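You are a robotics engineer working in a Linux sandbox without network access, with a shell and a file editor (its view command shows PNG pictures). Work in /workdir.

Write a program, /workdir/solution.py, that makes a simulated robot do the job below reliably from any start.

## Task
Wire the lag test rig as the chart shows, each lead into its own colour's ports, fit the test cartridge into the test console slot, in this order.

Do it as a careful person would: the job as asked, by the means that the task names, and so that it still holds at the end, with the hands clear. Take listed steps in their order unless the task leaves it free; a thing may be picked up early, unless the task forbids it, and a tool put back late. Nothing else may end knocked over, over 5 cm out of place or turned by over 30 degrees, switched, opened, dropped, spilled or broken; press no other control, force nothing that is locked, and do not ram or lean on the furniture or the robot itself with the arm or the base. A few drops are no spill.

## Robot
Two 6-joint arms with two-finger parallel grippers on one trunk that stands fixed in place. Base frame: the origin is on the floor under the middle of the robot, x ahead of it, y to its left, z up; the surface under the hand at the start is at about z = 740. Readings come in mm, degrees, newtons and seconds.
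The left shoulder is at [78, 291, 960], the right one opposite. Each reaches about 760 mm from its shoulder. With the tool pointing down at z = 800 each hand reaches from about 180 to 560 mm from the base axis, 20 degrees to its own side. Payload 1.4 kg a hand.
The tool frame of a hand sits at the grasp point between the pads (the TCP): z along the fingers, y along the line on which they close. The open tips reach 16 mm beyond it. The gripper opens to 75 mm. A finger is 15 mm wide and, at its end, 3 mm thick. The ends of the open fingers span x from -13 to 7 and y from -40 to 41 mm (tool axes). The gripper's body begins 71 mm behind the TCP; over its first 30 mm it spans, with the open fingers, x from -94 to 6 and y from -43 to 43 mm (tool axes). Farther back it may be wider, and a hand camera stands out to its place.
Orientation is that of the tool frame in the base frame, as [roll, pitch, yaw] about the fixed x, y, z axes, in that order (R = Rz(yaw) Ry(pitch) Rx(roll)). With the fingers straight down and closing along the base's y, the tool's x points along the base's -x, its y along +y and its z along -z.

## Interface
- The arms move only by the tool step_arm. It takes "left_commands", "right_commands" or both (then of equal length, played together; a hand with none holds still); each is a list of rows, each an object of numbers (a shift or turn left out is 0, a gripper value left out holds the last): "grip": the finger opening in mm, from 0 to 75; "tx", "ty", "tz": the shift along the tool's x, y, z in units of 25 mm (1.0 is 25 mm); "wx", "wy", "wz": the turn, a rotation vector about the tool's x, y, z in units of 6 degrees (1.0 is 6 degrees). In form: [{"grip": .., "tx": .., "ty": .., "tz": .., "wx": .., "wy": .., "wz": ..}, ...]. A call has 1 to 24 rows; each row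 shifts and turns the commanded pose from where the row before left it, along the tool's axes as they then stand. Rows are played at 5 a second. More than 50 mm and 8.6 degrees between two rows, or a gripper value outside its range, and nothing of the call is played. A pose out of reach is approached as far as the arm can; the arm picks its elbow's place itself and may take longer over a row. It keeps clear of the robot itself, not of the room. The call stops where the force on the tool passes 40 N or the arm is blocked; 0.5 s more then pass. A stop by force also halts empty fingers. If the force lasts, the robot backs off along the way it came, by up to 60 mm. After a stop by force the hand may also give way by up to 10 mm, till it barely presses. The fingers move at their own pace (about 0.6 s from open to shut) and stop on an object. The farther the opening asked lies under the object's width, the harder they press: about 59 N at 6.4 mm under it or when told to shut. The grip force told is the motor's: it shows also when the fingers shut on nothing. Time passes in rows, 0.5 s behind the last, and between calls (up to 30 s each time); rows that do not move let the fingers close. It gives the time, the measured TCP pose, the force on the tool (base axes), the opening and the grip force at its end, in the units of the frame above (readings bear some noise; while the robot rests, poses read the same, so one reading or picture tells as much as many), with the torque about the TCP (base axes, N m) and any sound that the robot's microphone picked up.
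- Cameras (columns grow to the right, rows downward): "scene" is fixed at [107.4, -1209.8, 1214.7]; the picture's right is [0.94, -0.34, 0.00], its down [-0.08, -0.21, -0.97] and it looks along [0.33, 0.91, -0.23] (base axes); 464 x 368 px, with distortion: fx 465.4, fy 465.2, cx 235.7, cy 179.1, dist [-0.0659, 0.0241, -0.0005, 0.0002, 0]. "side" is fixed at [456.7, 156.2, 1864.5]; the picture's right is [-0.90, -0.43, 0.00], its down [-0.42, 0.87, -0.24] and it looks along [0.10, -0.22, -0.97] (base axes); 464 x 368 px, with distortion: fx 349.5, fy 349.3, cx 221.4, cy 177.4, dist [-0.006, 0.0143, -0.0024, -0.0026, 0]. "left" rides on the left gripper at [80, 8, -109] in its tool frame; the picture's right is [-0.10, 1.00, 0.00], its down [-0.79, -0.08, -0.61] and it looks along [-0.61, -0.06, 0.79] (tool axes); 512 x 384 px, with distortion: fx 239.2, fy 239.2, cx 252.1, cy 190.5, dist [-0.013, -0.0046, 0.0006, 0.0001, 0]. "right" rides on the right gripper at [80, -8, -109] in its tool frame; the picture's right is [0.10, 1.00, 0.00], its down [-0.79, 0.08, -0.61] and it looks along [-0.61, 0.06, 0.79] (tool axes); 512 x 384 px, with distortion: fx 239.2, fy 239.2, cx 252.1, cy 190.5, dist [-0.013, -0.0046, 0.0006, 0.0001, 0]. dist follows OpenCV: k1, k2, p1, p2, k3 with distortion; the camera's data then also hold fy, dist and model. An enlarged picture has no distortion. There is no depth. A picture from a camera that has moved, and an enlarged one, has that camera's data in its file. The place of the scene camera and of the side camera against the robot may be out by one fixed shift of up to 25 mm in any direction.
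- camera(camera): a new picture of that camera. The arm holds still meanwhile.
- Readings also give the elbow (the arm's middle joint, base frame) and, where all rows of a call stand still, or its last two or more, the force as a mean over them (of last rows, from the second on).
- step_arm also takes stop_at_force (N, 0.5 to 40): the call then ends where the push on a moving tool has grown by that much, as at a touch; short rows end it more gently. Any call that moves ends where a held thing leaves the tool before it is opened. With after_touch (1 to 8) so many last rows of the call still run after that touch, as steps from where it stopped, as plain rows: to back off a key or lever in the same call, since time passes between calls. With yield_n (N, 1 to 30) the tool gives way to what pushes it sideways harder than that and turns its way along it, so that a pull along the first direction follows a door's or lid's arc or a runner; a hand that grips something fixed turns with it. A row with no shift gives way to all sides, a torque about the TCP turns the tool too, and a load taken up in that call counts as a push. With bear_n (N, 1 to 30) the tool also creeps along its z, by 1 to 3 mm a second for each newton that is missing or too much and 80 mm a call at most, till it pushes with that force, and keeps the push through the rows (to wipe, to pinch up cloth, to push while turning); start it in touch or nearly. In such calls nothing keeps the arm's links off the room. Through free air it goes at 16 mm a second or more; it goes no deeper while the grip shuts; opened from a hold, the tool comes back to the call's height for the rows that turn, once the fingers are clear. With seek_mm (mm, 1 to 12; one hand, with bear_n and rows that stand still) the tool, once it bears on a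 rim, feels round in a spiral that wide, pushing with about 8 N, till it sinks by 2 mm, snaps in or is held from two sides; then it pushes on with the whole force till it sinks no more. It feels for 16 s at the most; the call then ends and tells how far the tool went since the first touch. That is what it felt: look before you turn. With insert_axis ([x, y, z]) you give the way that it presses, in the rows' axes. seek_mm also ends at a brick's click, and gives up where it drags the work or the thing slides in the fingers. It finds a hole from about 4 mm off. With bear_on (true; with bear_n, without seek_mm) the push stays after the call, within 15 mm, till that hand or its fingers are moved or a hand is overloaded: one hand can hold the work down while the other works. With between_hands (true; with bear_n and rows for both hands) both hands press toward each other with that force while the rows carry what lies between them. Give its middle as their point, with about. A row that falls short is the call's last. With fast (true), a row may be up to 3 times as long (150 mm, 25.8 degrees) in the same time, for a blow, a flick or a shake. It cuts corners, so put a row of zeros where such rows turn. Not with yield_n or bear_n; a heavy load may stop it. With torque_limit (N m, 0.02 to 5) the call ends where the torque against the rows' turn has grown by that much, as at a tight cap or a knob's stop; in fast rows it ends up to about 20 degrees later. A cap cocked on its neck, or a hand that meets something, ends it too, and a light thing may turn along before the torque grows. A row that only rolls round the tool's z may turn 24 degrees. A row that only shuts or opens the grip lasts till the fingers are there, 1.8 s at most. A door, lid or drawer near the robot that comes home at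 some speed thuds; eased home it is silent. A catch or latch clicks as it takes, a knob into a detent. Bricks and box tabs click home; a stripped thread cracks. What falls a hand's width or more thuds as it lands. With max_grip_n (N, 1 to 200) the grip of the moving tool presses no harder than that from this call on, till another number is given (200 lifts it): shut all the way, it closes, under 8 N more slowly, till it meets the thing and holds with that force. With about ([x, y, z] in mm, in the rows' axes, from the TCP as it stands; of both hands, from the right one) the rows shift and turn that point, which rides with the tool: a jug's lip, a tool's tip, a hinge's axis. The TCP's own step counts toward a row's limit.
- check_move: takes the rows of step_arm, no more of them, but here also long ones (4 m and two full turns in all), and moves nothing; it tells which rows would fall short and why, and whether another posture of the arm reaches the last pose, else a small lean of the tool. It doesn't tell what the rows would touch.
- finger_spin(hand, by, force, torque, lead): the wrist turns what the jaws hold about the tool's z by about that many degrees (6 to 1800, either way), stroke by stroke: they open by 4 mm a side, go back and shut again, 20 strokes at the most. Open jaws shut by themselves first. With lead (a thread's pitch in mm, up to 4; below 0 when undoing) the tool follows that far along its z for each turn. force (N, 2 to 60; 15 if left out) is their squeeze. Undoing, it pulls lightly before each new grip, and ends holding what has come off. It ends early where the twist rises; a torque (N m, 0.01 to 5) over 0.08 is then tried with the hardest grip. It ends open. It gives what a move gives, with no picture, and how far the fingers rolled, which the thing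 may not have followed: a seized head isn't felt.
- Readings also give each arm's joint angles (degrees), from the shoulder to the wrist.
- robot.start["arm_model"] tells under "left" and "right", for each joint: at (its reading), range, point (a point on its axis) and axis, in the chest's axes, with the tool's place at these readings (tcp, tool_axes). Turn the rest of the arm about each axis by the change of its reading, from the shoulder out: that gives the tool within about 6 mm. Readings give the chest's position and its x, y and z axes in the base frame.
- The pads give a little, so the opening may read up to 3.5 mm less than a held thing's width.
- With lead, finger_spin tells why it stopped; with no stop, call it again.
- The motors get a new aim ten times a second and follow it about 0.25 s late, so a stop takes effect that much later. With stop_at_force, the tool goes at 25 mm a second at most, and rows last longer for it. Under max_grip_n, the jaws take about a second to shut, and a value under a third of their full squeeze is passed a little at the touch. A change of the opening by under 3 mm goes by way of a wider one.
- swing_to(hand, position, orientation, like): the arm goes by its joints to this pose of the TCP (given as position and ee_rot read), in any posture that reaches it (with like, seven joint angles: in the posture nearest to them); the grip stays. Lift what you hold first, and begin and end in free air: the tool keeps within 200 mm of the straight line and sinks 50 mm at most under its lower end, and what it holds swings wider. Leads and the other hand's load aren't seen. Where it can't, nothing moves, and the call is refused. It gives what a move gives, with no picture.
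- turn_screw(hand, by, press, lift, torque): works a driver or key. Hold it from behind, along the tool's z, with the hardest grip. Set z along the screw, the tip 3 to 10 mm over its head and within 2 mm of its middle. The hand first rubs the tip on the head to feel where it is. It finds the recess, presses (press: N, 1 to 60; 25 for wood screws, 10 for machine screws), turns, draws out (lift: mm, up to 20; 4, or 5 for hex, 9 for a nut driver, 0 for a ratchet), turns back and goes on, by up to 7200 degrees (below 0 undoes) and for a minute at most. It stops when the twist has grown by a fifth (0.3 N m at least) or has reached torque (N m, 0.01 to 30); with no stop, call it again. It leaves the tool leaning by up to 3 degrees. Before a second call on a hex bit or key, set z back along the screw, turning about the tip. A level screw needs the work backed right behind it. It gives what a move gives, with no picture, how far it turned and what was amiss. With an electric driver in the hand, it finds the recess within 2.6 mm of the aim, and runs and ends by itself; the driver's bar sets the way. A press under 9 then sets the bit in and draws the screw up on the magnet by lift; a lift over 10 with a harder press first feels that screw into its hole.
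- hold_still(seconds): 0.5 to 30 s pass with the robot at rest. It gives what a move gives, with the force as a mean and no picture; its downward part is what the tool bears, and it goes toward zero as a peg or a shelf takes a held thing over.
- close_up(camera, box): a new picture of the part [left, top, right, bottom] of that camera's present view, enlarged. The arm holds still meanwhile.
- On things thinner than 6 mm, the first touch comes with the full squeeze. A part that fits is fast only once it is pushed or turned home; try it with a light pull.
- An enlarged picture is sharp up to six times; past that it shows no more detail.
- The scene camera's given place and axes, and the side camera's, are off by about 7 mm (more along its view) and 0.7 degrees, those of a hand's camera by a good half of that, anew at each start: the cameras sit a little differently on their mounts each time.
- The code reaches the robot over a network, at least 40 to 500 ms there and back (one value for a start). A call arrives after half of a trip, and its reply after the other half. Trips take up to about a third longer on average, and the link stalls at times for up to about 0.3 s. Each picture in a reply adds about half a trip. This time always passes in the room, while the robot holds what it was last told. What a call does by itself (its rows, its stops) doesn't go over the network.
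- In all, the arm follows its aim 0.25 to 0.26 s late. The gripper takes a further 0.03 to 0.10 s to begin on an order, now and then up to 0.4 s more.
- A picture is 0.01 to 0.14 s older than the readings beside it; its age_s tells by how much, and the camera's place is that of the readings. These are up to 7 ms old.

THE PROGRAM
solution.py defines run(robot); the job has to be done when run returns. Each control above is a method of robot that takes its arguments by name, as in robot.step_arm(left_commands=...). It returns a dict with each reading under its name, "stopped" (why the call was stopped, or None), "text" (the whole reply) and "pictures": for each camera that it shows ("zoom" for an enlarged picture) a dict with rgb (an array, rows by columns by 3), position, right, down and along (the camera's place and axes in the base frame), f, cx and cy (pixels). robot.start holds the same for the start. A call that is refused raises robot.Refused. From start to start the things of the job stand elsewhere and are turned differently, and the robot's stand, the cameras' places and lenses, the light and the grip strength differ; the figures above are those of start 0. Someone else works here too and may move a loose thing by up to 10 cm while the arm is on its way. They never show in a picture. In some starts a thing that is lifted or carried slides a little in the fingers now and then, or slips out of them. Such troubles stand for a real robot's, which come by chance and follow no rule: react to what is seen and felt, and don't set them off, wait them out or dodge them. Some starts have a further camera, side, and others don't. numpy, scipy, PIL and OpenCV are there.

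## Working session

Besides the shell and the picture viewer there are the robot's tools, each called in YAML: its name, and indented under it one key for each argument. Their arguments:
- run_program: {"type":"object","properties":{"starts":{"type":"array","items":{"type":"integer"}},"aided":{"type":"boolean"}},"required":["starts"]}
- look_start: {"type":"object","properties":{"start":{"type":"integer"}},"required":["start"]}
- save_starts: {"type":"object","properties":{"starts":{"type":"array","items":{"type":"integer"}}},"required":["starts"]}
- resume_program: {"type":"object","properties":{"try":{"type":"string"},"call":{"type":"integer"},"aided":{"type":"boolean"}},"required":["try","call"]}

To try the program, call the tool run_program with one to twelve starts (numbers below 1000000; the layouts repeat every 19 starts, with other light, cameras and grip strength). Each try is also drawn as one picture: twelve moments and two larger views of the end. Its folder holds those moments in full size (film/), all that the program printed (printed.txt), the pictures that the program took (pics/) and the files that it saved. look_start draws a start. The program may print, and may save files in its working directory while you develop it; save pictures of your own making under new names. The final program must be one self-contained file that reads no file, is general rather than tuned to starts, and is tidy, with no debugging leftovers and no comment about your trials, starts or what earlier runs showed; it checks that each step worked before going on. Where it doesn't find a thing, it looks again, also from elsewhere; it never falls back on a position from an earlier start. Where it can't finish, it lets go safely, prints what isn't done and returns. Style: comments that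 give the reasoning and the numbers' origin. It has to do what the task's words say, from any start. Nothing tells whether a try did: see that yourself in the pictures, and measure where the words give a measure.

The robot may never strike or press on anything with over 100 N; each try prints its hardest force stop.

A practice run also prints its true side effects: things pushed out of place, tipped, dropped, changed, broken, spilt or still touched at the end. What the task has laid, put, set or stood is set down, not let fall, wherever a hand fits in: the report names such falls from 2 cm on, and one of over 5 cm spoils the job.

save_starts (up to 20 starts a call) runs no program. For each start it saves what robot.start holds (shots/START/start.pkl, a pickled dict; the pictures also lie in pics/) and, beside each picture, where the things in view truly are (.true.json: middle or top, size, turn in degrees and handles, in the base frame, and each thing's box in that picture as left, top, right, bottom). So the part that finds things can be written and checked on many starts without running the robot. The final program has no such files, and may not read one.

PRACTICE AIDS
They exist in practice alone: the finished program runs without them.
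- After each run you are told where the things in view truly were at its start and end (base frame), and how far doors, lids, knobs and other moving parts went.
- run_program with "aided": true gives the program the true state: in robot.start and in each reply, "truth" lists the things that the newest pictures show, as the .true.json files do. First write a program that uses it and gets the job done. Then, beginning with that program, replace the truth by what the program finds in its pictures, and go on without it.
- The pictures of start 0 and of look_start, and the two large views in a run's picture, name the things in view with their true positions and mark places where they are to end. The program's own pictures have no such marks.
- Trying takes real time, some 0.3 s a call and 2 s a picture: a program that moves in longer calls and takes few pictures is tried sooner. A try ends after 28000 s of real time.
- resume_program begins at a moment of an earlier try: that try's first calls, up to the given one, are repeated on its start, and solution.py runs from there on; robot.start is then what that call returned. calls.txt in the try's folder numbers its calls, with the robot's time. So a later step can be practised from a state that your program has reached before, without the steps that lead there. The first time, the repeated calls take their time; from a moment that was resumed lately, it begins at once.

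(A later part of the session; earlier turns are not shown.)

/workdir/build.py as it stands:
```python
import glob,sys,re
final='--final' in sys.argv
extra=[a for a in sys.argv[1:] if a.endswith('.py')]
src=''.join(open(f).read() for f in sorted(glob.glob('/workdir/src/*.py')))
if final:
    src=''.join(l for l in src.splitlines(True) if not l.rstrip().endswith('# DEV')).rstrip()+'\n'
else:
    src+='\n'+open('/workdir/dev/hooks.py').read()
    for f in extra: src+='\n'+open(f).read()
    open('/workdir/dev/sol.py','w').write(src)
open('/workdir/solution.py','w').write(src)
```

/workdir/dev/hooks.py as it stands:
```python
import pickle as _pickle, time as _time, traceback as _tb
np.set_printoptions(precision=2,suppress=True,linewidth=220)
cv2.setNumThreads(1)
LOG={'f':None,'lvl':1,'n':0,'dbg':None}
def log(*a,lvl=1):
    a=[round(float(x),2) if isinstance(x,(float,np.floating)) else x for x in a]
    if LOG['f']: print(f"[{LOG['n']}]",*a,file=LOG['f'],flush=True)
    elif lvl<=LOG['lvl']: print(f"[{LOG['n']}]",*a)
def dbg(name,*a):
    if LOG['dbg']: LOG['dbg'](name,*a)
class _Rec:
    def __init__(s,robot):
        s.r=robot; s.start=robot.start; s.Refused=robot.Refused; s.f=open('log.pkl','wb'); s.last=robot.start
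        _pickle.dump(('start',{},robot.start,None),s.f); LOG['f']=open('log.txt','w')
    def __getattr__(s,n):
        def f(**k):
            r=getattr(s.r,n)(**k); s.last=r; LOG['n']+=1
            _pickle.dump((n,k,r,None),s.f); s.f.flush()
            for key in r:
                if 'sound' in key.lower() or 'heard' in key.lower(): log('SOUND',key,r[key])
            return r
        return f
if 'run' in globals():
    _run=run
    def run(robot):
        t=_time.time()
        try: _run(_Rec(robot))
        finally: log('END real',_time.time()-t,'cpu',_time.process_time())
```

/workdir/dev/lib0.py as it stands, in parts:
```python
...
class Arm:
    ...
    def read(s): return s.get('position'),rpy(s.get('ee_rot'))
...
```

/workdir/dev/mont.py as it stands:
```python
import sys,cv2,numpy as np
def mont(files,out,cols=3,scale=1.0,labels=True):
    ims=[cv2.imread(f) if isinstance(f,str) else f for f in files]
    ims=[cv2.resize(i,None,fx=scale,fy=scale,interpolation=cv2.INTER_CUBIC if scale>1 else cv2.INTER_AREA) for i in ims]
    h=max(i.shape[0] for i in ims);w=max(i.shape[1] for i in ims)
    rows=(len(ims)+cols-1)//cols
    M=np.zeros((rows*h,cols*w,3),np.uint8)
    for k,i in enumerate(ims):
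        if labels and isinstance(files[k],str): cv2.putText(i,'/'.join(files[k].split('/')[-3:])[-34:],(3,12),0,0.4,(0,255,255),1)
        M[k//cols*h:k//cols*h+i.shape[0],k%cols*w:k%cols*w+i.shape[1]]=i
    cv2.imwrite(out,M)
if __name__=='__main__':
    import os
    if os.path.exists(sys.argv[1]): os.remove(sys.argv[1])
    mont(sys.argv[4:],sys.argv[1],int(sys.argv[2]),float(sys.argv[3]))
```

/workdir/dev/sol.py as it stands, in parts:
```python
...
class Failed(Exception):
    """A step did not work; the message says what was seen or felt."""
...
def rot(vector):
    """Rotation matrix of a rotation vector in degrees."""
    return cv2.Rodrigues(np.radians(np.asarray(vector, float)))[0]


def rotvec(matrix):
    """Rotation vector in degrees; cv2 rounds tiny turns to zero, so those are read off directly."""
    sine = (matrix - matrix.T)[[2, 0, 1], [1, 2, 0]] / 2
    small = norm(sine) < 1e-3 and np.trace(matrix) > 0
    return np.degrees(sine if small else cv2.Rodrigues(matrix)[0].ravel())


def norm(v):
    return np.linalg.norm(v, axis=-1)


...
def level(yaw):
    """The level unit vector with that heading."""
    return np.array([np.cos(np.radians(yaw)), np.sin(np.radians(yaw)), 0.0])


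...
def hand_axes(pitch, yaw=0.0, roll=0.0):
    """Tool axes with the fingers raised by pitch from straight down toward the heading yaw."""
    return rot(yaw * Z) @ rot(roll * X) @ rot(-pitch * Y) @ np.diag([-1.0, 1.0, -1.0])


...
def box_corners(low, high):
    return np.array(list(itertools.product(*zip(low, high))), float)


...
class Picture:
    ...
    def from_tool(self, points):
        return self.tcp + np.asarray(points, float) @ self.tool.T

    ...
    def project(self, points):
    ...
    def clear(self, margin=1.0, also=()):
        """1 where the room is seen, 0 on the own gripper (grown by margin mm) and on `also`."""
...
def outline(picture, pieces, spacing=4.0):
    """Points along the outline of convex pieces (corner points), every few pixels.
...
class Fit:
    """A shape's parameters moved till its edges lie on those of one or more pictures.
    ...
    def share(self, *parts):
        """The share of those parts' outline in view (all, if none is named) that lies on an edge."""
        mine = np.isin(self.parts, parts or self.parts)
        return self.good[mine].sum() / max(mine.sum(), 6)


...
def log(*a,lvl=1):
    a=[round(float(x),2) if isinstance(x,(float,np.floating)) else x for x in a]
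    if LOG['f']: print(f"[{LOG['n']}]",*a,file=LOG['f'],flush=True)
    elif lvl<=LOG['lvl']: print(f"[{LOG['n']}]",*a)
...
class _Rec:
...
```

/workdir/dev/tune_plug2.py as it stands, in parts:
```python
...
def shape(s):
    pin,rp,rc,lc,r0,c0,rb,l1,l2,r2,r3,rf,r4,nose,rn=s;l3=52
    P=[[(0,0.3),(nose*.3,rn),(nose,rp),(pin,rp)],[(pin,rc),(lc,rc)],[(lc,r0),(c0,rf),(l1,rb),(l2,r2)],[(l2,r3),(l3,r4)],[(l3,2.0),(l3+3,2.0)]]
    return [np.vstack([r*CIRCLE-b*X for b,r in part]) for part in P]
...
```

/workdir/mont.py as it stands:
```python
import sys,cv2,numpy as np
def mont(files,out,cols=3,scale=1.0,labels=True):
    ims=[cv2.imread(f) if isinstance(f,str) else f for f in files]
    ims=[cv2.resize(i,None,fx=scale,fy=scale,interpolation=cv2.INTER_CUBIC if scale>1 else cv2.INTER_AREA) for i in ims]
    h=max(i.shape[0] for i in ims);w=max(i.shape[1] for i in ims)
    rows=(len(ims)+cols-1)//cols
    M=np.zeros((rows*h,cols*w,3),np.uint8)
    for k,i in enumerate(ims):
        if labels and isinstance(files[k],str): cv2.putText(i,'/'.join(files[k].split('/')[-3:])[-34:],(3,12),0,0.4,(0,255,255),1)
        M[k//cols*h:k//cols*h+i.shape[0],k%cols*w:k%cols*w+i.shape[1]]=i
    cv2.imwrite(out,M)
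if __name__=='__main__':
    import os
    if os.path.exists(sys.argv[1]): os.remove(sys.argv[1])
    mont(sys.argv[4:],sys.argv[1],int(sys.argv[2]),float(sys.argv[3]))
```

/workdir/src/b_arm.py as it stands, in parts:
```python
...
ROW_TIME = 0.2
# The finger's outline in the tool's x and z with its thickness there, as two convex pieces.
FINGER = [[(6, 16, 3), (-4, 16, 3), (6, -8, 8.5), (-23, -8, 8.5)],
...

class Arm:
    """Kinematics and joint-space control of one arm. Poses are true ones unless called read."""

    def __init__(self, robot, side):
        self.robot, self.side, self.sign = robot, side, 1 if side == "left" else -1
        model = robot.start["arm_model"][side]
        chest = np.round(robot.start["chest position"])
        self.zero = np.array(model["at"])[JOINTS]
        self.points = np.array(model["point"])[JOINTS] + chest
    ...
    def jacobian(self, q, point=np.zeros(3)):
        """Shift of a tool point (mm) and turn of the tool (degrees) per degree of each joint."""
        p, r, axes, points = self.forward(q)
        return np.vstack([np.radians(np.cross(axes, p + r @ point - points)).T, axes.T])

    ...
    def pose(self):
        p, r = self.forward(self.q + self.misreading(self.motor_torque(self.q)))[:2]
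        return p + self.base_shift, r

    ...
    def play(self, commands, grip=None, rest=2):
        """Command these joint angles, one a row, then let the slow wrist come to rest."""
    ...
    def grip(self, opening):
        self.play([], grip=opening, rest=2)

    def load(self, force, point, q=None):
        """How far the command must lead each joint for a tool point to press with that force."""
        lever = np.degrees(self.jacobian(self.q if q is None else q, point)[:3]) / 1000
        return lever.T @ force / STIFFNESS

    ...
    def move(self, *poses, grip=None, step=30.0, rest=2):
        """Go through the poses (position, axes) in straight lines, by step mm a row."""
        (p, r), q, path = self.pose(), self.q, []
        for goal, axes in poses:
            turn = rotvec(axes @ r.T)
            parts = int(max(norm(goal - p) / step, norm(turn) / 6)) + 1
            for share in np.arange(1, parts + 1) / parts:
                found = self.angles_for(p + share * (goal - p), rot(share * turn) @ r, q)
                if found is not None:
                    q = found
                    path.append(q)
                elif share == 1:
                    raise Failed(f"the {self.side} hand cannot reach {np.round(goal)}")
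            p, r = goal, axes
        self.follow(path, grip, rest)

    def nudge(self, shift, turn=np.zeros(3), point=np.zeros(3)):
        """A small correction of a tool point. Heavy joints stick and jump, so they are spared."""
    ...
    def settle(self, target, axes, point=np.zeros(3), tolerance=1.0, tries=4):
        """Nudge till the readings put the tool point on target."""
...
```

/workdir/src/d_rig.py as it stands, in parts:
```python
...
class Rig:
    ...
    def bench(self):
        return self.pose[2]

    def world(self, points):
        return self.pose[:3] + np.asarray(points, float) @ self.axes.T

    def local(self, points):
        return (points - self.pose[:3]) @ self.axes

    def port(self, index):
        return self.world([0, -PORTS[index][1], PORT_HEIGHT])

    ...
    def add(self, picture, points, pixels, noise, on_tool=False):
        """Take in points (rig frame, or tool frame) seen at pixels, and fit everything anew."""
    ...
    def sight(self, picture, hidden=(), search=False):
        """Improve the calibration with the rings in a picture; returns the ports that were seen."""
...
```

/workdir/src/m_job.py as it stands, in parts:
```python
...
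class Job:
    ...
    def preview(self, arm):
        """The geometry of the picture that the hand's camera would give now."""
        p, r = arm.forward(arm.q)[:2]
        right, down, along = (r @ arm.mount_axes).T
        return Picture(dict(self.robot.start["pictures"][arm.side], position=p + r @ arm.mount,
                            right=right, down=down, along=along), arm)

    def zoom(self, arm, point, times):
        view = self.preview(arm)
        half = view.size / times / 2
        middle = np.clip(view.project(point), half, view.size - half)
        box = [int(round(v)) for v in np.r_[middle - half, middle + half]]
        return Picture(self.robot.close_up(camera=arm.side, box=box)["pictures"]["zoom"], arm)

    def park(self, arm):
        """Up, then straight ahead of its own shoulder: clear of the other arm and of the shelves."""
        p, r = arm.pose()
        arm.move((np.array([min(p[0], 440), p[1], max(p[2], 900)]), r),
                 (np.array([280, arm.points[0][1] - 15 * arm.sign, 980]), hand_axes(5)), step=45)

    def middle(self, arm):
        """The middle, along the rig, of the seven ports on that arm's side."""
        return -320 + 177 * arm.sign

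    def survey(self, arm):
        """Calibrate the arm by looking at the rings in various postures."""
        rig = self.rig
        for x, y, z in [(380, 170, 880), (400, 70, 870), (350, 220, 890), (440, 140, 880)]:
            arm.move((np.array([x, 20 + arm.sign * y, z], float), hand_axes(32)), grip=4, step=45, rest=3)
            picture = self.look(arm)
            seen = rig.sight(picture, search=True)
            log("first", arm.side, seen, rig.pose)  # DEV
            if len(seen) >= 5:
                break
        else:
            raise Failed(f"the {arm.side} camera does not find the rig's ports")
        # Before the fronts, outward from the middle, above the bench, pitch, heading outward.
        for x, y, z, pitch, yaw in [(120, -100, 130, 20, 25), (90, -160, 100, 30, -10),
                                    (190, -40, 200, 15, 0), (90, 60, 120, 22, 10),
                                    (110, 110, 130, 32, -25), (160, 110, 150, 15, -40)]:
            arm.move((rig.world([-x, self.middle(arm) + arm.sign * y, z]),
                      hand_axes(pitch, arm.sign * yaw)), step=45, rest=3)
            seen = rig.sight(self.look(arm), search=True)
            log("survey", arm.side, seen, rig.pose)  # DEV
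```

```bash
cd /workdir && python3 - <<'E'
s=open('src/b_arm.py').read()
a=s.index("# The finger's outline");b=s.index("class Arm")
s=s[:a]+'''# A finger as convex pieces, by their corners: tool x, distance out from the pad's face, tool z.
# First the pad and the rounded tip behind it, which are exact; then the rest, which is generous.
FINGER = [[(5.2, 0, 13.8), (-5.7, 0, 13.8), (-27.1, 0, -10.8), (5.2, 1, 13.8), (5.2, 4, -20.8)],
          [(5.2, 1.65, 14.75), (5.2, 2.35, 14.65), (5.2, 3.1, 13.6), (5.2, 9.3, -20.8),
           (5.2, 1, 13.8), (5.2, 1, -20.8)],
          [(6, 0, -20), (6, 9.3, -20), (-27, 0, -10), (-27, 8, -10), (6, 0, -71), (6, 25, -52),
           (6, 25, -71), (-94, 0, -52), (-94, 25, -52), (-94, 25, -71)]]


def finger_pieces(gap, pieces=FINGER):
    """Corner points (tool frame) of the convex pieces of both fingers at that opening."""
    return [(np.array(piece) + gap / 2 * Y) * [1, side, 1] for side in (-1, 1) for piece in pieces]


'''+s[b:]
open('src/b_arm.py','w').write(s)
E
cat > src/f_plug.py <<'E'
# ---------------------------------------------------------------------------------------- plugs
# A plug as (distance behind the pin's tip, radius): pin, gold collar, body, strain relief.
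PIN, COLLAR, BODY, RELIEF = range(4)
PIN_LENGTH, PLUG_RADIUS = 14.0, 5.8
PLUG = [[(0, 0.3), (0.55, 1.05), (1.8, 1.63), (14, 1.63)],
        [(14, 4.1), (17.7, 4.1)],
        [(17.7, 5.1), (18.8, 5.8), (37.4, 5.8), (41.5, 4.57)],
        [(41.5, 4.0), (51.4, 2.76)]]
CIRCLE = np.array([[0, np.cos(a), np.sin(a)] for a in np.radians(np.arange(0, 360, 10))])
PLUG_PIECES = [np.vstack([radius * CIRCLE - back * X for back, radius in part]) for part in PLUG]
# The fingers' front edges slope by 41 degrees. Raised by this pitch, and holding the body this far
# behind the pin's tip, they pass a casing's upper edge by 4 mm when the plug is home.
PITCH, HOLD_AT = 28.0, 31.0
FINGERTIP = np.array([5.2, 0, 14.7])
LEVEL_IN_HAND = hand_axes(PITCH).T              # a level plug's axes in the tool frame
PADS = FINGERTIP + LEVEL_IN_HAND @ [3.5, 0, PLUG_RADIUS]    # middle of the pads' line on its body


def plug_axes(yaw, rise=0.0):
    return rot(yaw * Z) @ rot(-rise * Y)


def plug_pieces(tip, axes):
    return [tip + piece @ axes.T for piece in PLUG_PIECES]


def plug_outline(picture, tip, axes):
    return outline(picture, plug_pieces(tip, axes), 3.0)


def lying(_, values):
    """Tip and axes of a plug from: the place where it is to be held (3), heading, rise."""
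    axes = plug_axes(*values[3:])
    return values[:3] + HOLD_AT * axes[:, 0], axes


def in_hand(values):
    """Tip and axes, in the tool frame, of a plug that lies that far off the intended hold."""
    tip, axes = lying(None, values)
    return PADS + LEVEL_IN_HAND @ tip, LEVEL_IN_HAND @ axes


def held(picture, values):
    tip, axes = in_hand(values)
    return picture.from_tool(tip), picture.tool @ axes


E
python3 - <<'E'
s=open('/workdir/src/m_job.py').read()
s=s.replace("(110, 110, 130, 32, -25), (160, 110, 150, 15, -40)]","(110, 110, 130, 32, -30), (170, 50, 120, 25, -55)]")
s=s.replace('''            log("survey", arm.side, seen, rig.pose)  # DEV
''','''            log("survey", arm.side, seen, rig.pose)  # DEV
        self.see_fingers(arm)

    def see_fingers(self, arm):
        """Fix the camera's place on the hand by the fingertips, seen against the bench."""
        def place(picture, values):
            return picture.from_tool(values[:3]), picture.tool @ rot(values[3] * Z)

        def edges(picture, origin, axes):
            pieces = [origin + piece @ axes.T for piece in finger_pieces(picture.gap, FINGER[:2])]
            points, normals, parts = outline(picture, pieces, 3.0)
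            near_tip = (points - origin) @ axes[:, 2] > -9
            return points[near_tip], normals[near_tip], parts[near_tip]

        for y in (0, -60, 60):
            arm.move((self.rig.world([-190, self.middle(arm) + y, 150]), hand_axes(5)), grip=44, step=45, rest=4)
            picture = self.zoom(arm, self.preview(arm).from_tool(5 * Z), 5)
            view = [(picture, np.ones(picture.rgb.shape[:2], np.float32))]
            fit = max((Fit(view, place, edges, [x, y, 0, 0], [3, 3, 3, 1], 2)
                       for x in (-3, 0, 3) for y in (-2, 0, 2)), key=Fit.share)
            log("fingers", fit.values, fit.share())  # DEV
            if fit.share() > 0.7:
                origin, axes = place(picture, fit.values)
                corners = box_corners((5, -22, -10), (5, 22, 14))[:4]
                self.rig.add(picture, corners, picture.project(origin + corners @ axes.T), 1.0, True)
                log("errors", arm.errors, self.rig.pose)  # DEV
                return
        raise Failed(f"the {arm.side} camera does not make out the fingers")
''')
open('/workdir/src/m_job.py','w').write(s)
s=open('/workdir/src/b_arm.py').read()
s=s.replace("                elif share == 1:\n","                elif share == 1 and goal is poses[-1][0]:\n")
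open('/workdir/src/b_arm.py','w').write(s)
E
cat > dev/exp3.py <<'E'
def put(arm,point,target,R): return (target-R@point,R)
def st(j,arm,tag,pt):
    p,r=arm.pose();L=r@LEVEL_IN_HAND
    log(tag,'pt',j.rig.local(p+r@pt),'rv',rotvec(L),'gap',arm.gap,'F',arm.force,arm.reply[arm.side+'_grip_force'],'lead',arm.q_command-arm.q,[l for l in arm.reply['text'].split('\n') if not l.startswith(('t:','left_','right_','chest','left joints','right joints'))])
def one(j,arm,T,index,mode):
    rig=j.rig;yaw=T['yaw']+90;c=np.r_[T['centre'][:2],rig.bench+5.8]-5*level(yaw)
    R=hand_axes(PITCH,yaw)
    arm.move(put(arm,PADS,c+90*Z,R),put(arm,PADS,c+30*Z-10*level(yaw),R),grip=20,rest=3)
    pic=j.zoom(arm,c,5);view=[(pic,pic.clear(1))]
    fit=max((Fit(view,lying,plug_outline,np.r_[c+[x,y,0],yaw,0],[6,6,1.5,6,3],3) for x in(-4,0,4) for y in(-5,0,5)),key=Fit.share)
    log('lying',fit.values-np.r_[c,yaw,0],fit.share())
    c=np.r_[fit.values[:2],rig.bench+5.8];yaw=fit.values[3];R=hand_axes(PITCH,yaw)
    arm.move(put(arm,PADS,c+16*Z,R),step=10);arm.settle(c+15*Z,R,PADS)
    arm.move(put(arm,PADS,c-1.0*Z,R),step=5,rest=3);st(j,arm,'down',PADS);log('aim',rig.local(c))
    pic=j.zoom(arm,c,6);fit=Fit([(pic,pic.clear(.5))],held,plug_outline,np.zeros(5),[4,3,2,4,4],3);log('between',fit.values,fit.share())
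    arm.grip(0);st(j,arm,'closed',PADS)
    arm.move(put(arm,PADS,c+35*Z,R),step=12);st(j,arm,'lifted',PADS)
    hold=np.zeros(5);port=rig.port(index);ax=rig.axes[:,0]
    def see():
        nonlocal hold
        pic=j.zoom(arm,j.preview(arm).from_tool(PADS+LEVEL_IN_HAND@[10,0,0]),6)
        fit=Fit([(pic,pic.clear(.4))],held,plug_outline,hold,[4,.7,3,2,8],2.5);hold=fit.values
        tip,A=held(pic,hold);seen=rig.sight(pic,plug_pieces(tip,A));tip,A=held(pic,hold)
        log('held',hold,fit.doubt,fit.share(),fit.share(PIN),'rings',seen,'tip',(tip-port)@rig.axes,'wob',tip-(lambda p,r:p+r@in_hand(hold)[0])(*arm.pose()))
        return tip,A
    see();pt,A=in_hand(hold);R=rig.axes@A.T
    arm.move(put(arm,pt,port-50*ax+12*Z,R),put(arm,pt,port-20*ax,R),step=20,rest=1)
    arm.move(put(arm,pt,port-6*ax,R),step=6,rest=3)
    for k in range(7):
        tip,A=see();pt,A=in_hand(hold);R=rig.axes@A.T;e=port-3*ax-tip
        if norm(np.cross(e,ax))<0.5 and e@ax<2:break
        arm.nudge(e,rotvec(R@arm.pose()[1].T),pt)
    depth=(tip-port)@ax;J=arm.jacobian(arm.q,pt);dq=np.linalg.solve(J,np.r_[ax,0,0,0]);q0=arm.q.copy()
    lead=np.where(dq>0,arm.lag[1],arm.lag[0])*np.clip(abs(dq)*15/0.3,0,1)
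    arm.play([q0+dq*s+lead for s in np.linspace(1,4-depth,4)],rest=2);st(j,arm,'in4',pt);see()
    arm.play([q0+dq*s+lead for s in np.linspace(5-depth,14-depth,3)],rest=2);st(j,arm,'in14',pt);see()
    for F in (3,6,10,15,20):
        arm.play([q0+dq*(14-depth)+lead+arm.load(F*ax,pt)],rest=3);st(j,arm,f'F{F}',pt)
        if F in(6,20):see()
    arm.play([arm.q+arm.load(F*ax,pt) for F in(14,8,3,0)],rest=2);st(j,arm,'relaxed',pt);see()
    if mode:
        q0=arm.q.copy()
        for F in (2,4,6,9,12):
            arm.play([q0+arm.load(-F*ax,pt)],rest=3);st(j,arm,f'pull{F}',pt)
            if norm(arm.q-q0)>4:break
    arm.grip(20);p,r=arm.pose();j.zoom(arm,port,5)
    arm.move((p+[-12,0,30],r),(p+[-30,0,70],r),step=15);j.zoom(arm,port,4)
def run(robot):
    robot=_Rec(robot);j=Job(robot);rig=j.rig
    truth=[t for t in robot.start['truth'] if 'plug' in t['name']]
    j.park(j.right);arm=j.left;j.survey(arm)
    Y_=sorted([t for t in truth if t['name']=='yellow plug'],key=lambda t:-t['centre'][1])
    for T,index,mode in((Y_[0],0,0),(Y_[1],2,1)):
        try: one(j,arm,T,index,mode)
        except Failed as e:
            log(e);print(e);arm.grip(20);p,r=arm.pose();arm.move((p+[-20,0,70],r))
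E
python3 build.py dev/exp3.py
```

```text
(no output)
```

run_program:
  starts: [0,3]
  aided: true

```text
start 0: the program ran to its end; ended at 125 s after 92 calls; force stops 0; side effects: none; picture: runs/009_start0/film.png
truly, at the start (base frame, mm): yellow lead middle [377.0, 153.0, 743.0]; yellow plug middle [491.0, 167.0, 746.0], turned -95.0 degrees; yellow plug middle [487.0, 121.0, 746.0], turned -95.0 degrees; white lead middle [371.0, 224.0, 743.0]; white plug middle [483.0, 251.0, 746.0], turned -88.0 degrees; white plug middle [484.0, 205.0, 746.0], turned -88.0 degrees; green lead middle [341.0, -64.0, 743.0]; green plug middle [452.0, -37.0, 746.0], turned -88.0 degrees; green plug middle [453.0, -83.0, 746.0], turned -88.0 degrees; blue lead middle [329.0, 40.0, 743.0]; blue plug middle [443.0, 50.0, 746.0], turned -96.0 degrees; blue plug middle [437.0, 5.0, 746.0], turned -96.0 degrees; red lead middle [289.0, -178.0, 743.0]; red plug middle [397.0, -139.0, 746.0], turned -82.0 degrees; red plug middle [403.0, -185.0, 746.0], turned -82.0 degrees; black lead middle [360.0, -364.0, 743.0]
truly, at the end (base frame, mm): yellow lead middle [426.0, 215.0, 745.0]; yellow plug middle [533.0, 286.0, 746.0], turned -75.0 degrees; yellow plug middle [531.0, 130.0, 746.0], turned -116.0 degrees; white lead middle [371.0, 224.0, 743.0]; white plug middle [483.0, 251.0, 746.0], turned -88.0 degrees; white plug middle [484.0, 205.0, 746.0], turned -88.0 degrees; green lead middle [341.0, -64.0, 743.0]; green plug middle [452.0, -37.0, 746.0], turned -88.0 degrees; green plug middle [453.0, -83.0, 746.0], turned -88.0 degrees; blue lead middle [329.0, 40.0, 743.0]; blue plug middle [443.0, 50.0, 746.0], turned -96.0 degrees; blue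 plug middle [437.0, 5.0, 746.0], turned -96.0 degrees; red lead middle [289.0, -178.0, 743.0]; red plug middle [397.0, -139.0, 746.0], turned -82.0 degrees; red plug middle [403.0, -185.0, 746.0], turned -82.0 degrees; black lead middle [360.0, -364.0, 743.0]
left arm: stopped in row 5 (left hand): the arm was blocked; the commanded pose is now the measured one
left arm: stopped in row 5 (left hand): the arm was blocked; the commanded pose is now the measured one

start 3: the program ran to its end; ended at 106 s after 91 calls; force stops 0; side effects: none; picture: runs/009_start3/film.png
truly, at the start (base frame, mm): yellow lead middle [322.0, 145.0, 743.0]; yellow plug middle [418.0, 207.0, 746.0], turned -69.0 degrees; yellow plug middle [435.0, 164.0, 746.0], turned -69.0 degrees; white lead middle [349.0, 359.0, 743.0]; white plug middle [455.0, 316.0, 746.0], turned -124.0 degrees; white plug middle [429.0, 278.0, 746.0], turned -124.0 degrees; green lead middle [350.0, -4.0, 744.0]; green plug middle [461.0, 12.0, 746.0], turned -89.0 degrees; green plug middle [463.0, -32.0, 746.0], turned -94.0 degrees; blue lead middle [398.0, 37.0, 743.0]; blue plug middle [496.0, 97.0, 746.0], turned -70.0 degrees; blue plug middle [511.0, 52.0, 746.0], turned -71.0 degrees; red lead middle [391.0, -86.0, 743.0]; red plug middle [503.0, -64.0, 746.0], turned -91.0 degrees; red plug middle [502.0, -110.0, 746.0], turned -91.0 degrees; black lead middle [386.0, -292.0, 743.0]
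truly, at the end (base frame, mm): yellow lead middle [400.0, 291.0, 746.0]; yellow plug middle [534.0, 335.0, 746.0], turned -88.0 degrees; yellow plug middle [447.0, 160.0, 746.0], turned -142.0 degrees; white lead middle [349.0, 359.0, 743.0]; white plug middle [455.0, 316.0, 746.0], turned -124.0 degrees; white plug middle [429.0, 278.0, 746.0], turned -124.0 degrees; green lead middle [350.0, -4.0, 744.0]; green plug middle [461.0, 12.0, 746.0], turned -89.0 degrees; green plug middle [463.0, -32.0, 746.0], turned -94.0 degrees; blue lead middle [398.0, 37.0, 743.0]; blue plug middle [496.0, 97.0, 746.0], turned -70.0 degrees; blue plug middle [511.0, 52.0, 746.0], turned -71.0 degrees; red lead middle [391.0, -86.0, 743.0]; red plug middle [503.0, -64.0, 746.0], turned -91.0 degrees; red plug middle [502.0, -110.0, 746.0], turned -91.0 degrees; black lead middle [386.0, -292.0, 743.0]
left arm: stopped in row 5 (left hand): the arm was blocked; the commanded pose is now the measured one
left arm: stopped in row 5 (left hand): the arm was blocked (hand on something outside); the commanded pose is now the measured one
```

```bash
cd /workdir && for k in 0 3; do grep "^\[" runs/009_start$k/log.txt | grep -v "  ring\|rough\|survey" | sed 's/  */ /g' | cut -c1-230; done
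```

```text
[3] first left [0, 1, 2, 3, 4, 5, 6, 7, 8, 9] [555.66 283.66 735.51 -2.71]
[17] fingers [-0.44 0.71 -0.11 -0.33] 0.97
[17] errors [ 0. 0.23 0.11 -1.92 2.47 2.97 -4.01 -1.05 1.74 -0.21 -0.55 0.08 -0.01 0.02 -0.46] [554.02 293.87 737.82 0.68]
[19] lying [-6.06 6.04 0.47 1.02 -0.55] 0.92
[20] settle [ 1.87 0.73 -1.63] [ 0.02 -0.33 0.4 ]
[21] settle [-0.54 0.93 -1.45] [0.03 0.36 0.32]
[22] settle [ 0.41 0.64 -0.23] [-0.03 0.19 0.32]
[23] down pt [ -76.37 -120.15 6.01] rv [-0.06 -0.14 -4.32] gap 19.5 F [-1.2 0.8 4.3] 0.1 lead [-0.2 1.57 0.04 -0.37 -0.05 0.48] []
[23] aim [ -75.49 -119.5 5.8 ]
[24] between [ 1.55 -0.46 -0.47 0.22 -0.32] 0.89
[25] closed pt [ -75.96 -120.37 6.15] rv [-0.14 -0.23 -4.22] gap 9.9 F [-0.2 -0.7 4.8] 59.1 lead [-0.2 1.57 0.04 -0.27 -0.05 0.38] []
[26] lifted pt [ -76.14 -119.9 39.83] rv [-0. -0.14 -4.17] gap 9.9 F [-0.5 0.9 -4.2] 58.9 lead [-0.2 -1.1 -1.34 0.77 0.33 0.38] []
[27] held [ 0.79 0.11 0.68 0.23 -0.48] [0.71 0.05 0.41 0.09 0.32] 0.78 0.75 rings [2] tip [ -45.13 -122.46 11.54] wob [-0.2 -0.15 -0.17]
[30] held [ 1.38 0.06 0.32 0.18 -0.13] [0.82 0.06 0.47 0.11 0.41] 0.71 0.38 rings [] tip [-4.07 -1.29 -0.86] wob [0. 0. 0.]
[32] held [ 1.35 0.04 0.31 0.12 -0.15] [0.73 0.06 0.42 0.1 0.34] 0.8 0.79 rings [] tip [-2.54 -1.6 -0.37] wob [0. 0. 0.]
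[34] held [ 1.97 0.03 -0.02 0.22 0.21] [0.79 0.06 0.45 0.1 0.37] 0.73 0.54 rings [] tip [-2.44 -1.14 -0.99] wob [0. 0. 0.]
[36] held [1.67 0.04 0.14 0.19 0.06] [0.87 0.06 0.5 0.12 0.44] 0.73 0.46 rings [] tip [-4.24 -0.69 -0.83] wob [0. 0. 0.]
[38] held [ 1.5 0.06 0.25 0.21 -0.07] [0.89 0.06 0.51 0.11 0.46] 0.74 0.46 rings [] tip [-4.18 -1.22 -0.4 ] wob [0. 0. 0.]
[40] held [1.74 0.06 0.12 0.26 0.07] [0.75 0.06 0.43 0.1 0.34] 0.76 0.62 rings [] tip [-4.02 -1.13 -0.31] wob [0. 0. 0.]
[42] held [ 1.27 0.05 0.36 0.14 -0.22] [0.76 0.06 0.44 0.09 0.34] 0.8 0.79 rings [] tip [-3.9 -0.96 0.11] wob [0. 0. 0.]
[44] in4 pt [-0.41 0.04 26.09] rv [-0.17 0.32 0.6 ] gap 9.9 F [-8.6 -0.2 2.7] 59.6 lead [-0.07 1.29 -1.11 0.67 0.06 -0.17] []
[45] held [ 1.13 0.07 0.45 0.15 -0.33] [0.7 0.05 0.41 0.08 0.3 ] 0.85 0.92 rings [] tip [-0.53 -0.39 -2.03] wob [0. 0. 0.]
[46] in14 pt [ 0.11 -0.18 20.8 ] rv [-0.13 2.18 0.58] gap 9.9 F [-9.5 -0.5 2. ] 59.2 lead [-0.1 1.3 -1.57 -0.68 0.05 -0.2 ] []
[47] held [ 0.96 0.09 0.53 0.17 -0.42] [0.81 0.06 0.47 0.09 0.4 ] 0.79 0.75 rings [] tip [-0.46 -0.42 -7.71] wob [0. 0. 0.]
[48] F3 pt [ 0.11 -0.48 20.59] rv [-0.15 2.17 0.55] gap 9.9 F [-8.5 0. 0.8] 59.0 lead [-0.14 0.87 -2.43 -4.74 0.17 -0.22] []
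[49] F6 pt [ 0.01 -0.71 19.86] rv [-0.17 2.26 0.52] gap 9.9 F [-13.9 -0.1 1.5] 58.9 lead [-0.18 0.34 -3.18 -8.88 0.3 -0.24] []
[50] held [ 0.65 0.12 0.71 0.18 -0.62] [0.81 0.06 0.46 0.08 0.4 ] 0.8 0.71 rings [] tip [-0.58 -0.88 -7.61] wob [0. 0. 0.]
[51] F10 pt [ 0.43 -0.97 20.01] rv [-0.21 2.21 0.5 ] gap 9.9 F [-16.2 -0.4 0.6] 58.9 lead [ -0.23 -0.24 -4.21 -14.34 0.47 -0.27] []
[52] STOP t: 73.7
[52] left arm: stopped in row 5 (left hand): the arm was blocked; the commanded pose is now the measured one
[56] lying [-4.55 5.7 -0.44 -5.24 -0.59] 0.15
[57] settle [-2.27 2.47 -2.73] [-0.34 0.76 0.41]
[58] settle [-0.05 0.8 -0.87] [-0.24 0.33 0.35]
[59] settle [-0.38 -0.11 -0.79] [-0.03 0.23 0.15]
[60] down pt [ -72.69 -165.83 10. ] rv [ 0.05 -1.39 -10.08] gap 19.8 F [ 1. -0.8 3.1] 0.2 lead [ 0.18 1.23 0.75 0.5 -0.23 0.62] ['stops so far: 1']
[60] aim [ -78.66 -165.83 5.8 ]
[61] between [ 0.6 -0.95 0.7 -7.97 0.66] 0.19
[62] closed pt [ -71.88 -166.1 10.3 ] rv [ 0.04 -1.59 -10.17] gap 9.6 F [-0.7 0.7 4.6] 59.0 lead [ 0.18 1.23 0.75 0.7 -0.23 0.72] ['stops so far: 1']
[63] lifted pt [ -81.64 -163.24 33.98] rv [ 0.45 0.42 -10.25] gap 9.6 F [-1.5 0.9 -3.3] 59.3 lead [ 0.28 -1.59 -1.34 1.53 -0.72 0.62] ['stops so far: 1']
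[64] held [-2.1 -0.62 2.29 1.85 1.14] [1.77 0.14 0.97 0.21 0.82] 0.31 0.31 rings [] tip [-52.63 -33.22 8.43] wob [0. 0. 0.]
[67] held [-2.92 -0.28 2.98 3.25 4.95] [1.76 0.15 1.04 0.22 0.71] 0.32 0.69 rings [] tip [-4.4 1.45 3.75] wob [0. 0. 0.]
[69] held [-3.75 -0.41 3.3 2.33 3.31] [1.84 0.16 1.08 0.22 0.72] 0.22 0.31 rings [] tip [-3.14 -0.03 -0.72] wob [0. 0. 0.]
[71] held [-3.01 -0.21 2.67 3.53 3.5 ] [1.94 0.16 1.1 0.3 0.84] 0.26 0.38 rings [] tip [1.41 3.33 0.89] wob [0. 0. 0.]
[73] held [-2.6 -0.31 2.56 3.25 2.31] [1.65 0.13 0.96 0.2 0.6 ] 0.28 0.55 rings [] tip [1.15 1.19 0.84] wob [0. 0. 0.]
[75] held [-3.05 -0.14 1.99 3.8 0.5 ] [2.39 0.21 1.42 0.31 0.79] 0.18 0.23 rings [] tip [-4.99 1.43 -6.45] wob [0. 0. 0.]
[77] held [-3.36 -0.22 1.92 3.39 -0.25] [1.65 0.15 0.98 0.21 0.58] 0.25 0.35 rings [] tip [-1.64 -0.36 -1.99] wob [0. 0. 0.]
[79] held [-2.8 -0.22 0.87 3.71 -1.92] [1.56 0.18 0.92 0.38 0.55] 0.22 0.22 rings [2] tip [-2.5 1.11 -3.98] wob [-0.2 -0.31 -0.15]
[81] in4 pt [ 1.56 -134.61 29.25] rv [ 0.43 -0.66 -2.95] gap 9.6 F [-9.8 2.2 2.1] 58.8 lead [-0.17 1.32 -1.29 0.64 -0.58 -0.24] ['stops so far: 1']
[82] held [-3.02 -0.2 1.15 3.74 -2.15] [1.61 0.14 0.95 0.2 0.53] 0.36 0.7 rings [] tip [1.27 0.59 1.2 ] wob [0. 0. 0.]
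[83] in14 pt [ 1.24 -136.54 24.53] rv [ 0.72 1.43 -3.38] gap 9.6 F [-11.7 2.4 3. ] 59.1 lead [-0.58 1.27 -1.36 -1.28 -0.37 -0.41] ['stops so far: 1']
[84] held [-3.17 -0.02 0.86 4.49 -2.65] [1.92 0.2 1.14 0.32 0.62] 0.19 0.25 rings [] tip [ 1.34 -0.41 -4.02] wob [0. 0. 0.]
[85] F3 pt [ 2.22 -136.62 25.23] rv [ 0.63 1.35 -3.57] gap 9.6 F [-6.9 -0.1 2.9] 59.6 lead [-0.81 0.87 -1.93 -5.22 0.57 -0.28] ['stops so far: 1']
[86] F6 pt [ 1.47 -136.61 23.95] rv [ 0.64 1.52 -3.48] gap 9.6 F [-12.2 0.9 2.1] 59.3 lead [-1.13 0.37 -2.69 -9.15 1.4 -0.45] ['stops so far: 1']
[87] held [-3.52 -0.2 0.22 3.69 -6.2 ] [1.74 0.15 1. 0.48 0.74] 0.16 0.0 rings [2] tip [ 0.76 -1.51 -6.74] wob [-0.05 0.02 -0.06]
[88] F10 pt [ 1.74 -137.23 24.1 ] rv [ 0.62 1.47 -3.63] gap 9.6 F [-13.3 -0.4 1.9] 59.0 lead [ -1.56 -0.17 -3.62 -14.33 2.63 -0.44] ['stops so far: 1']
[89] F15 pt [ 2.06 -136.89 24.11] rv [ 0.61 1.48 -3.68] gap 9.6 F [-21.7 0.4 2.6] 59.2 lead [ -2.01 -0.83 -4.79 -20.82 4.18 -0.46] ['stops so far: 1']
[90] STOP t: 121.3
[90] left arm: stopped in row 5 (left hand): the arm was blocked; the commanded pose is now the measured one
[3] first left [0, 1, 2, 3, 4, 5, 6, 7, 8, 9] [555.68 330.09 736.95 -0.66]
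[17] fingers [ 0.09 0.17 -0.52 -0.17] 0.96
[17] errors [-0. 0.4 0.34 -0.38 0.28 0.67 -0.94 5.58 2.48 0.19 -0.38 -0.12 -0.01 0. 0.22] [555.29 338.09 736.61 0.05]
[19] lying [-5.23 0.05 1.43 0.56 -0.36] 0.93
[20] settle [ 2.67 1.72 -0.89] [-0.1 -0.4 0.45]
[21] settle [ 1.21 0.25 -0.04] [-0.01 -0.18 0.15]
[22] settle [ 0.84 0.4 -0.25] [ 0. -0.13 0.15]
[23] down pt [-147.03 -132.66 7.74] rv [ 0.02 -0.04 21.5 ] gap 19.9 F [0.5 0. 6.5] 0.0 lead [ 0.13 1.52 0.87 -1.12 -0.17 -0.03] []
[23] aim [-147.31 -132.71 5.8 ]
[24] between [ 0.22 0.58 -0.6 0.14 -0.62] 0.89
[25] closed pt [-147.07 -131.07 7.86] rv [ 0.49 -0.16 21.56] gap 10.1 F [-2.4 0.6 7.5] 54.7 lead [ 0.13 1.52 0.87 -1.22 -0.57 0.07] []
[26] lifted pt [-145.51 -131.44 40.41] rv [ 0.22 -0.21 21.66] gap 10.1 F [-0.5 0.1 -4.8] 54.8 lead [-0.06 -1.48 -0.72 0.38 -0.55 0.52] []
[27] held [ 0.15 0.02 0.06 0.61 -0.93] [0.74 0.09 0.41 0.09 0.32] 0.83 1.0 rings [] tip [-117.42 -120.34 11.75] wob [0. 0. 0.]
[30] held [ 0.22 -0.04 -0.01 0.51 -0.75] [0.76 0.1 0.43 0.1 0.31] 0.83 0.83 rings [] tip [-6.08 0.8 1.07] wob [0. 0. 0.]
[32] held [ 0.14 -0.04 0.01 0.41 -0.82] [0.73 0.09 0.4 0.12 0.33] 0.8 0.74 rings [] tip [-6.81 -0.63 -0.93] wob [0. 0. 0.]
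[34] held [-0.03 -0.01 0.11 0.4 -0.91] [0.73 0.09 0.41 0.1 0.32] 0.79 0.7 rings [] tip [-5.43 -0.49 -2.05] wob [0. 0. 0.]
[36] held [-0.06 0.01 0.14 0.43 -0.83] [0.75 0.1 0.42 0.09 0.31] 0.81 0.87 rings [] tip [-0.68 0.1 1.57] wob [0. 0. 0.]
[38] held [ 0.12 -0.01 0.08 0.45 -0.88] [0.77 0.1 0.43 0.09 0.31] 0.81 0.91 rings [] tip [-0.46 -0.05 1.51] wob [0. 0. 0.]
[40] held [ 0.13 -0.02 0.02 0.45 -0.77] [0.73 0.09 0.41 0.09 0.31] 0.8 0.78 rings [] tip [-2.41 -0.46 0.37] wob [0. 0. 0.]
[42] held [-0.3 0.04 0.27 0.42 -1.1 ] [0.91 0.12 0.51 0.12 0.46] 0.76 0.57 rings [] tip [-3.54 -0.04 -1.31] wob [0. 0. 0.]
[44] in4 pt [-0.52 -0.52 23.96] rv [-0.07 -0.13 -0.45] gap 10.1 F [-9. 0.1 1.4] 55.1 lead [ 0.17 1.3 -1.14 0.01 0.28 0.32] []
[45] held [-0.02 -0. 0.12 0.41 -0.93] [0.71 0.09 0.4 0.08 0.3 ] 0.83 0.91 rings [] tip [-0.48 0.02 -4.2 ] wob [0. 0. 0.]
[46] in14 pt [-0.27 -0.27 18.46] rv [-0.28 2.03 -0.43] gap 10.1 F [-9.9 -0.2 1.7] 54.5 lead [ 0.29 1.17 -1.22 -1.88 0.34 0.42] []
[47] held [ 0.04 0. 0.1 0.45 -0.98] [0.73 0.09 0.41 0.09 0.32] 0.85 0.83 rings [] tip [ -0.56 0.02 -10.1 ] wob [0. 0. 0.]
[48] F3 pt [-0.72 -0.06 18.08] rv [-0.25 2.12 -0.4 ] gap 10.1 F [-13.6 -0.8 2.9] 54.6 lead [ 0.37 0.74 -2.07 -5.97 0.11 0.41] []
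[49] F6 pt [-0. 0.22 18.41] rv [-0.2 2.01 -0.37] gap 10.1 F [-14.2 -0.1 2.1] 54.7 lead [ 0.44 0.32 -2.82 -9.95 -0.11 0.4 ] []
[50] held [-0.08 0.02 0.16 0.44 -0.99] [0.72 0.09 0.4 0.09 0.31] 0.84 0.83 rings [] tip [ -0.19 -0.48 -10.13] wob [0. 0. 0.]
[51] F10 pt [-0.26 0.09 18.05] rv [-0.21 2.05 -0.49] gap 10.1 F [-16.8 0.2 1.4] 55.4 lead [ 0.54 -0.25 -3.95 -15.31 -0.3 0.49] []
[52] STOP t: 63.5
[52] left arm: stopped in row 5 (left hand): the arm was blocked; the commanded pose is now the measured one
[56] lying [-1.57 1.56 0.26 1.41 -0.07] 0.15
[57] settle [0.5 2. 1.03] [0.15 0.48 0.49]
[58] settle [-1.65 1.53 -0.02] [0.23 0.67 0.3 ]
[59] settle [-3.75 2.53 -1.33] [0.36 0.96 0.3 ]
[60] settle [-3.76 1.69 -0.7 ] [0.32 0.88 0.19]
[62] down pt [-118.47 -177.86 16.98] rv [-1.05 -1.57 22.24] gap 19.9 F [-1.4 -1.1 10.5] 0.1 lead [ 0.24 2.63 0.92 -0.54 0.38 0.51] ['stops so far: 1']
[62] aim [-126.68 -174.21 5.8 ]
[63] between [ 0.49 -1.07 0.39 -1.82 -0.47] 0.08
[64] closed pt [-121.68 -169.51 16.72] rv [ 1.47 -1.5 22.41] gap 0.0 F [-3.3 2.1 11.9] 42.3 lead [ 0.24 2.63 0.92 -1.84 -1.32 1.01] ['stops so far: 1']
[65] lifted pt [-123.4 -173.51 39.84] rv [ 0.15 -0.75 21.94] gap 0.0 F [-1.9 0.6 -2.9] 41.7 lead [-0.07 -1.42 -1.24 1.95 -0.7 1.01] ['stops so far: 1']
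[66] held [-1.11 -0.04 -0.79 0.02 1.62] [2.73 0.37 1.98 1.29 5.34] 0.0 0.0 rings [] tip [-96. -27.86 12.4 ] wob [0. 0. 0.]
[69] held [-2.07 -0.35 -0.64 0.33 1.64] [2.53 0.33 1.76 1.4 6.16] 0.05 0.0 rings [2, 3] tip [-2.16 -4.54 2.23] wob [-0.26 -0.32 -0.26]
[71] held [-2.25 -0.7 0.63 0.83 1.43] [2.6 0.41 1.69 1.48 3.8 ] 0.05 0.0 rings [] tip [-0.98 0.8 1.97] wob [0. 0. 0.]
[73] held [-3.98 -1.24 1.3 1.42 1.28] [2.53 0.39 1.65 1.42 3.6 ] 0.06 0.0 rings [] tip [-2.8 0.63 2.29] wob [0. 0. 0.]
[75] held [-4.95 -1.46 1.46 1.9 0.78] [2.42 0.46 1.59 1.48 4.52] 0.11 0.0 rings [] tip [-1.71 -0.81 2.4 ] wob [0. 0. 0.]
[77] held [-5.65 -1.64 1.53 2.28 0.11] [2.41 0.48 1.58 1.45 4.06] 0.05 0.0 rings [] tip [-1.25 -0.49 1.97] wob [0. 0. 0.]
[79] held [-6.63 -1.91 2.09 2.88 -1.68] [2.35 0.49 1.59 1.51 2.81] 0.07 0.0 rings [] tip [-2.72 0.39 0.15] wob [0. 0. 0.]
[80] in4 pt [ 5.44 -135.84 29.29] rv [ 0.09 -0.55 -2.38] gap 0.0 F [-9.9 1.4 1.9] 42.2 lead [-0.29 1.55 -1.25 1.76 -0.45 -0.32] ['stops so far: 1']
[81] held [-7.23 -1.62 0.48 2.2 1.79] [2.4 0.47 1.53 1.52 5.26] 0.04 0.0 rings [] tip [ 5.34 -1.38 2.29] wob [0. 0. 0.]
[82] in14 pt [ 11.55 -137.69 29.09] rv [ 0.23 0.08 -2.62] gap 0.0 F [-10.5 -0.4 3. ] 42.2 lead [-0.58 1.78 -1.36 1.02 -0.49 -0.37] ['stops so far: 1']
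[83] held [-7.95 -1.45 -0.8 2.04 2.87] [2.45 0.44 1.75 1.69 6.89] 0.0 0.0 rings [] tip [10.88 -2.6 1.12] wob [0. 0. 0.]
[84] F3 pt [ 11.82 -137.97 29.28] rv [ 0.17 0.06 -2.54] gap 0.0 F [-12.6 0.1 2. ] 42.5 lead [-0.79 1.38 -2.06 -2.91 0.01 -0.48] ['stops so far: 1']
[85] F6 pt [ 11.98 -137.47 29.09] rv [ 0.12 0.05 -2.59] gap 0.0 F [-15.2 0.5 3.5] 42.3 lead [-0.91 0.98 -2.85 -6.73 0.6 -0.4 ] ['stops so far: 1']
[86] held [-8.59 -1.18 -1.91 2.63 0.65] [2.41 0.34 1.81 1.34 6.04] 0.03 0.0 rings [] tip [10.28 -1.85 -1.18] wob [0. 0. 0.]
[87] F10 pt [ 12.42 -137.68 29.3 ] rv [ 0.14 -0.02 -2.6 ] gap 0.0 F [-16.5 -0.3 3.6] 41.7 lead [ -1.19 0.46 -3.8 -11.87 1.27 -0.42] ['stops so far: 1']
[88] F15 pt [ 12.55 -138.17 29.32] rv [ 0.09 -0.02 -2.65] gap 0.0 F [-21.5 0.6 3.4] 41.9 lead [ -1.54 -0.19 -5.01 -18.32 2.22 -0.44] ['stops so far: 1']
[89] STOP t: 103.2
[89] left arm: stopped in row 5 (left hand): the arm was blocked (hand on something outside); the commanded pose is now the measured one
```

```bash
cd /workdir && python3 mont.py tmp/a.png 4 0.75 $(ls runs/009_start0/pics/*zoom.png | head -13 | tail -12)
```

```text
(no output)
```

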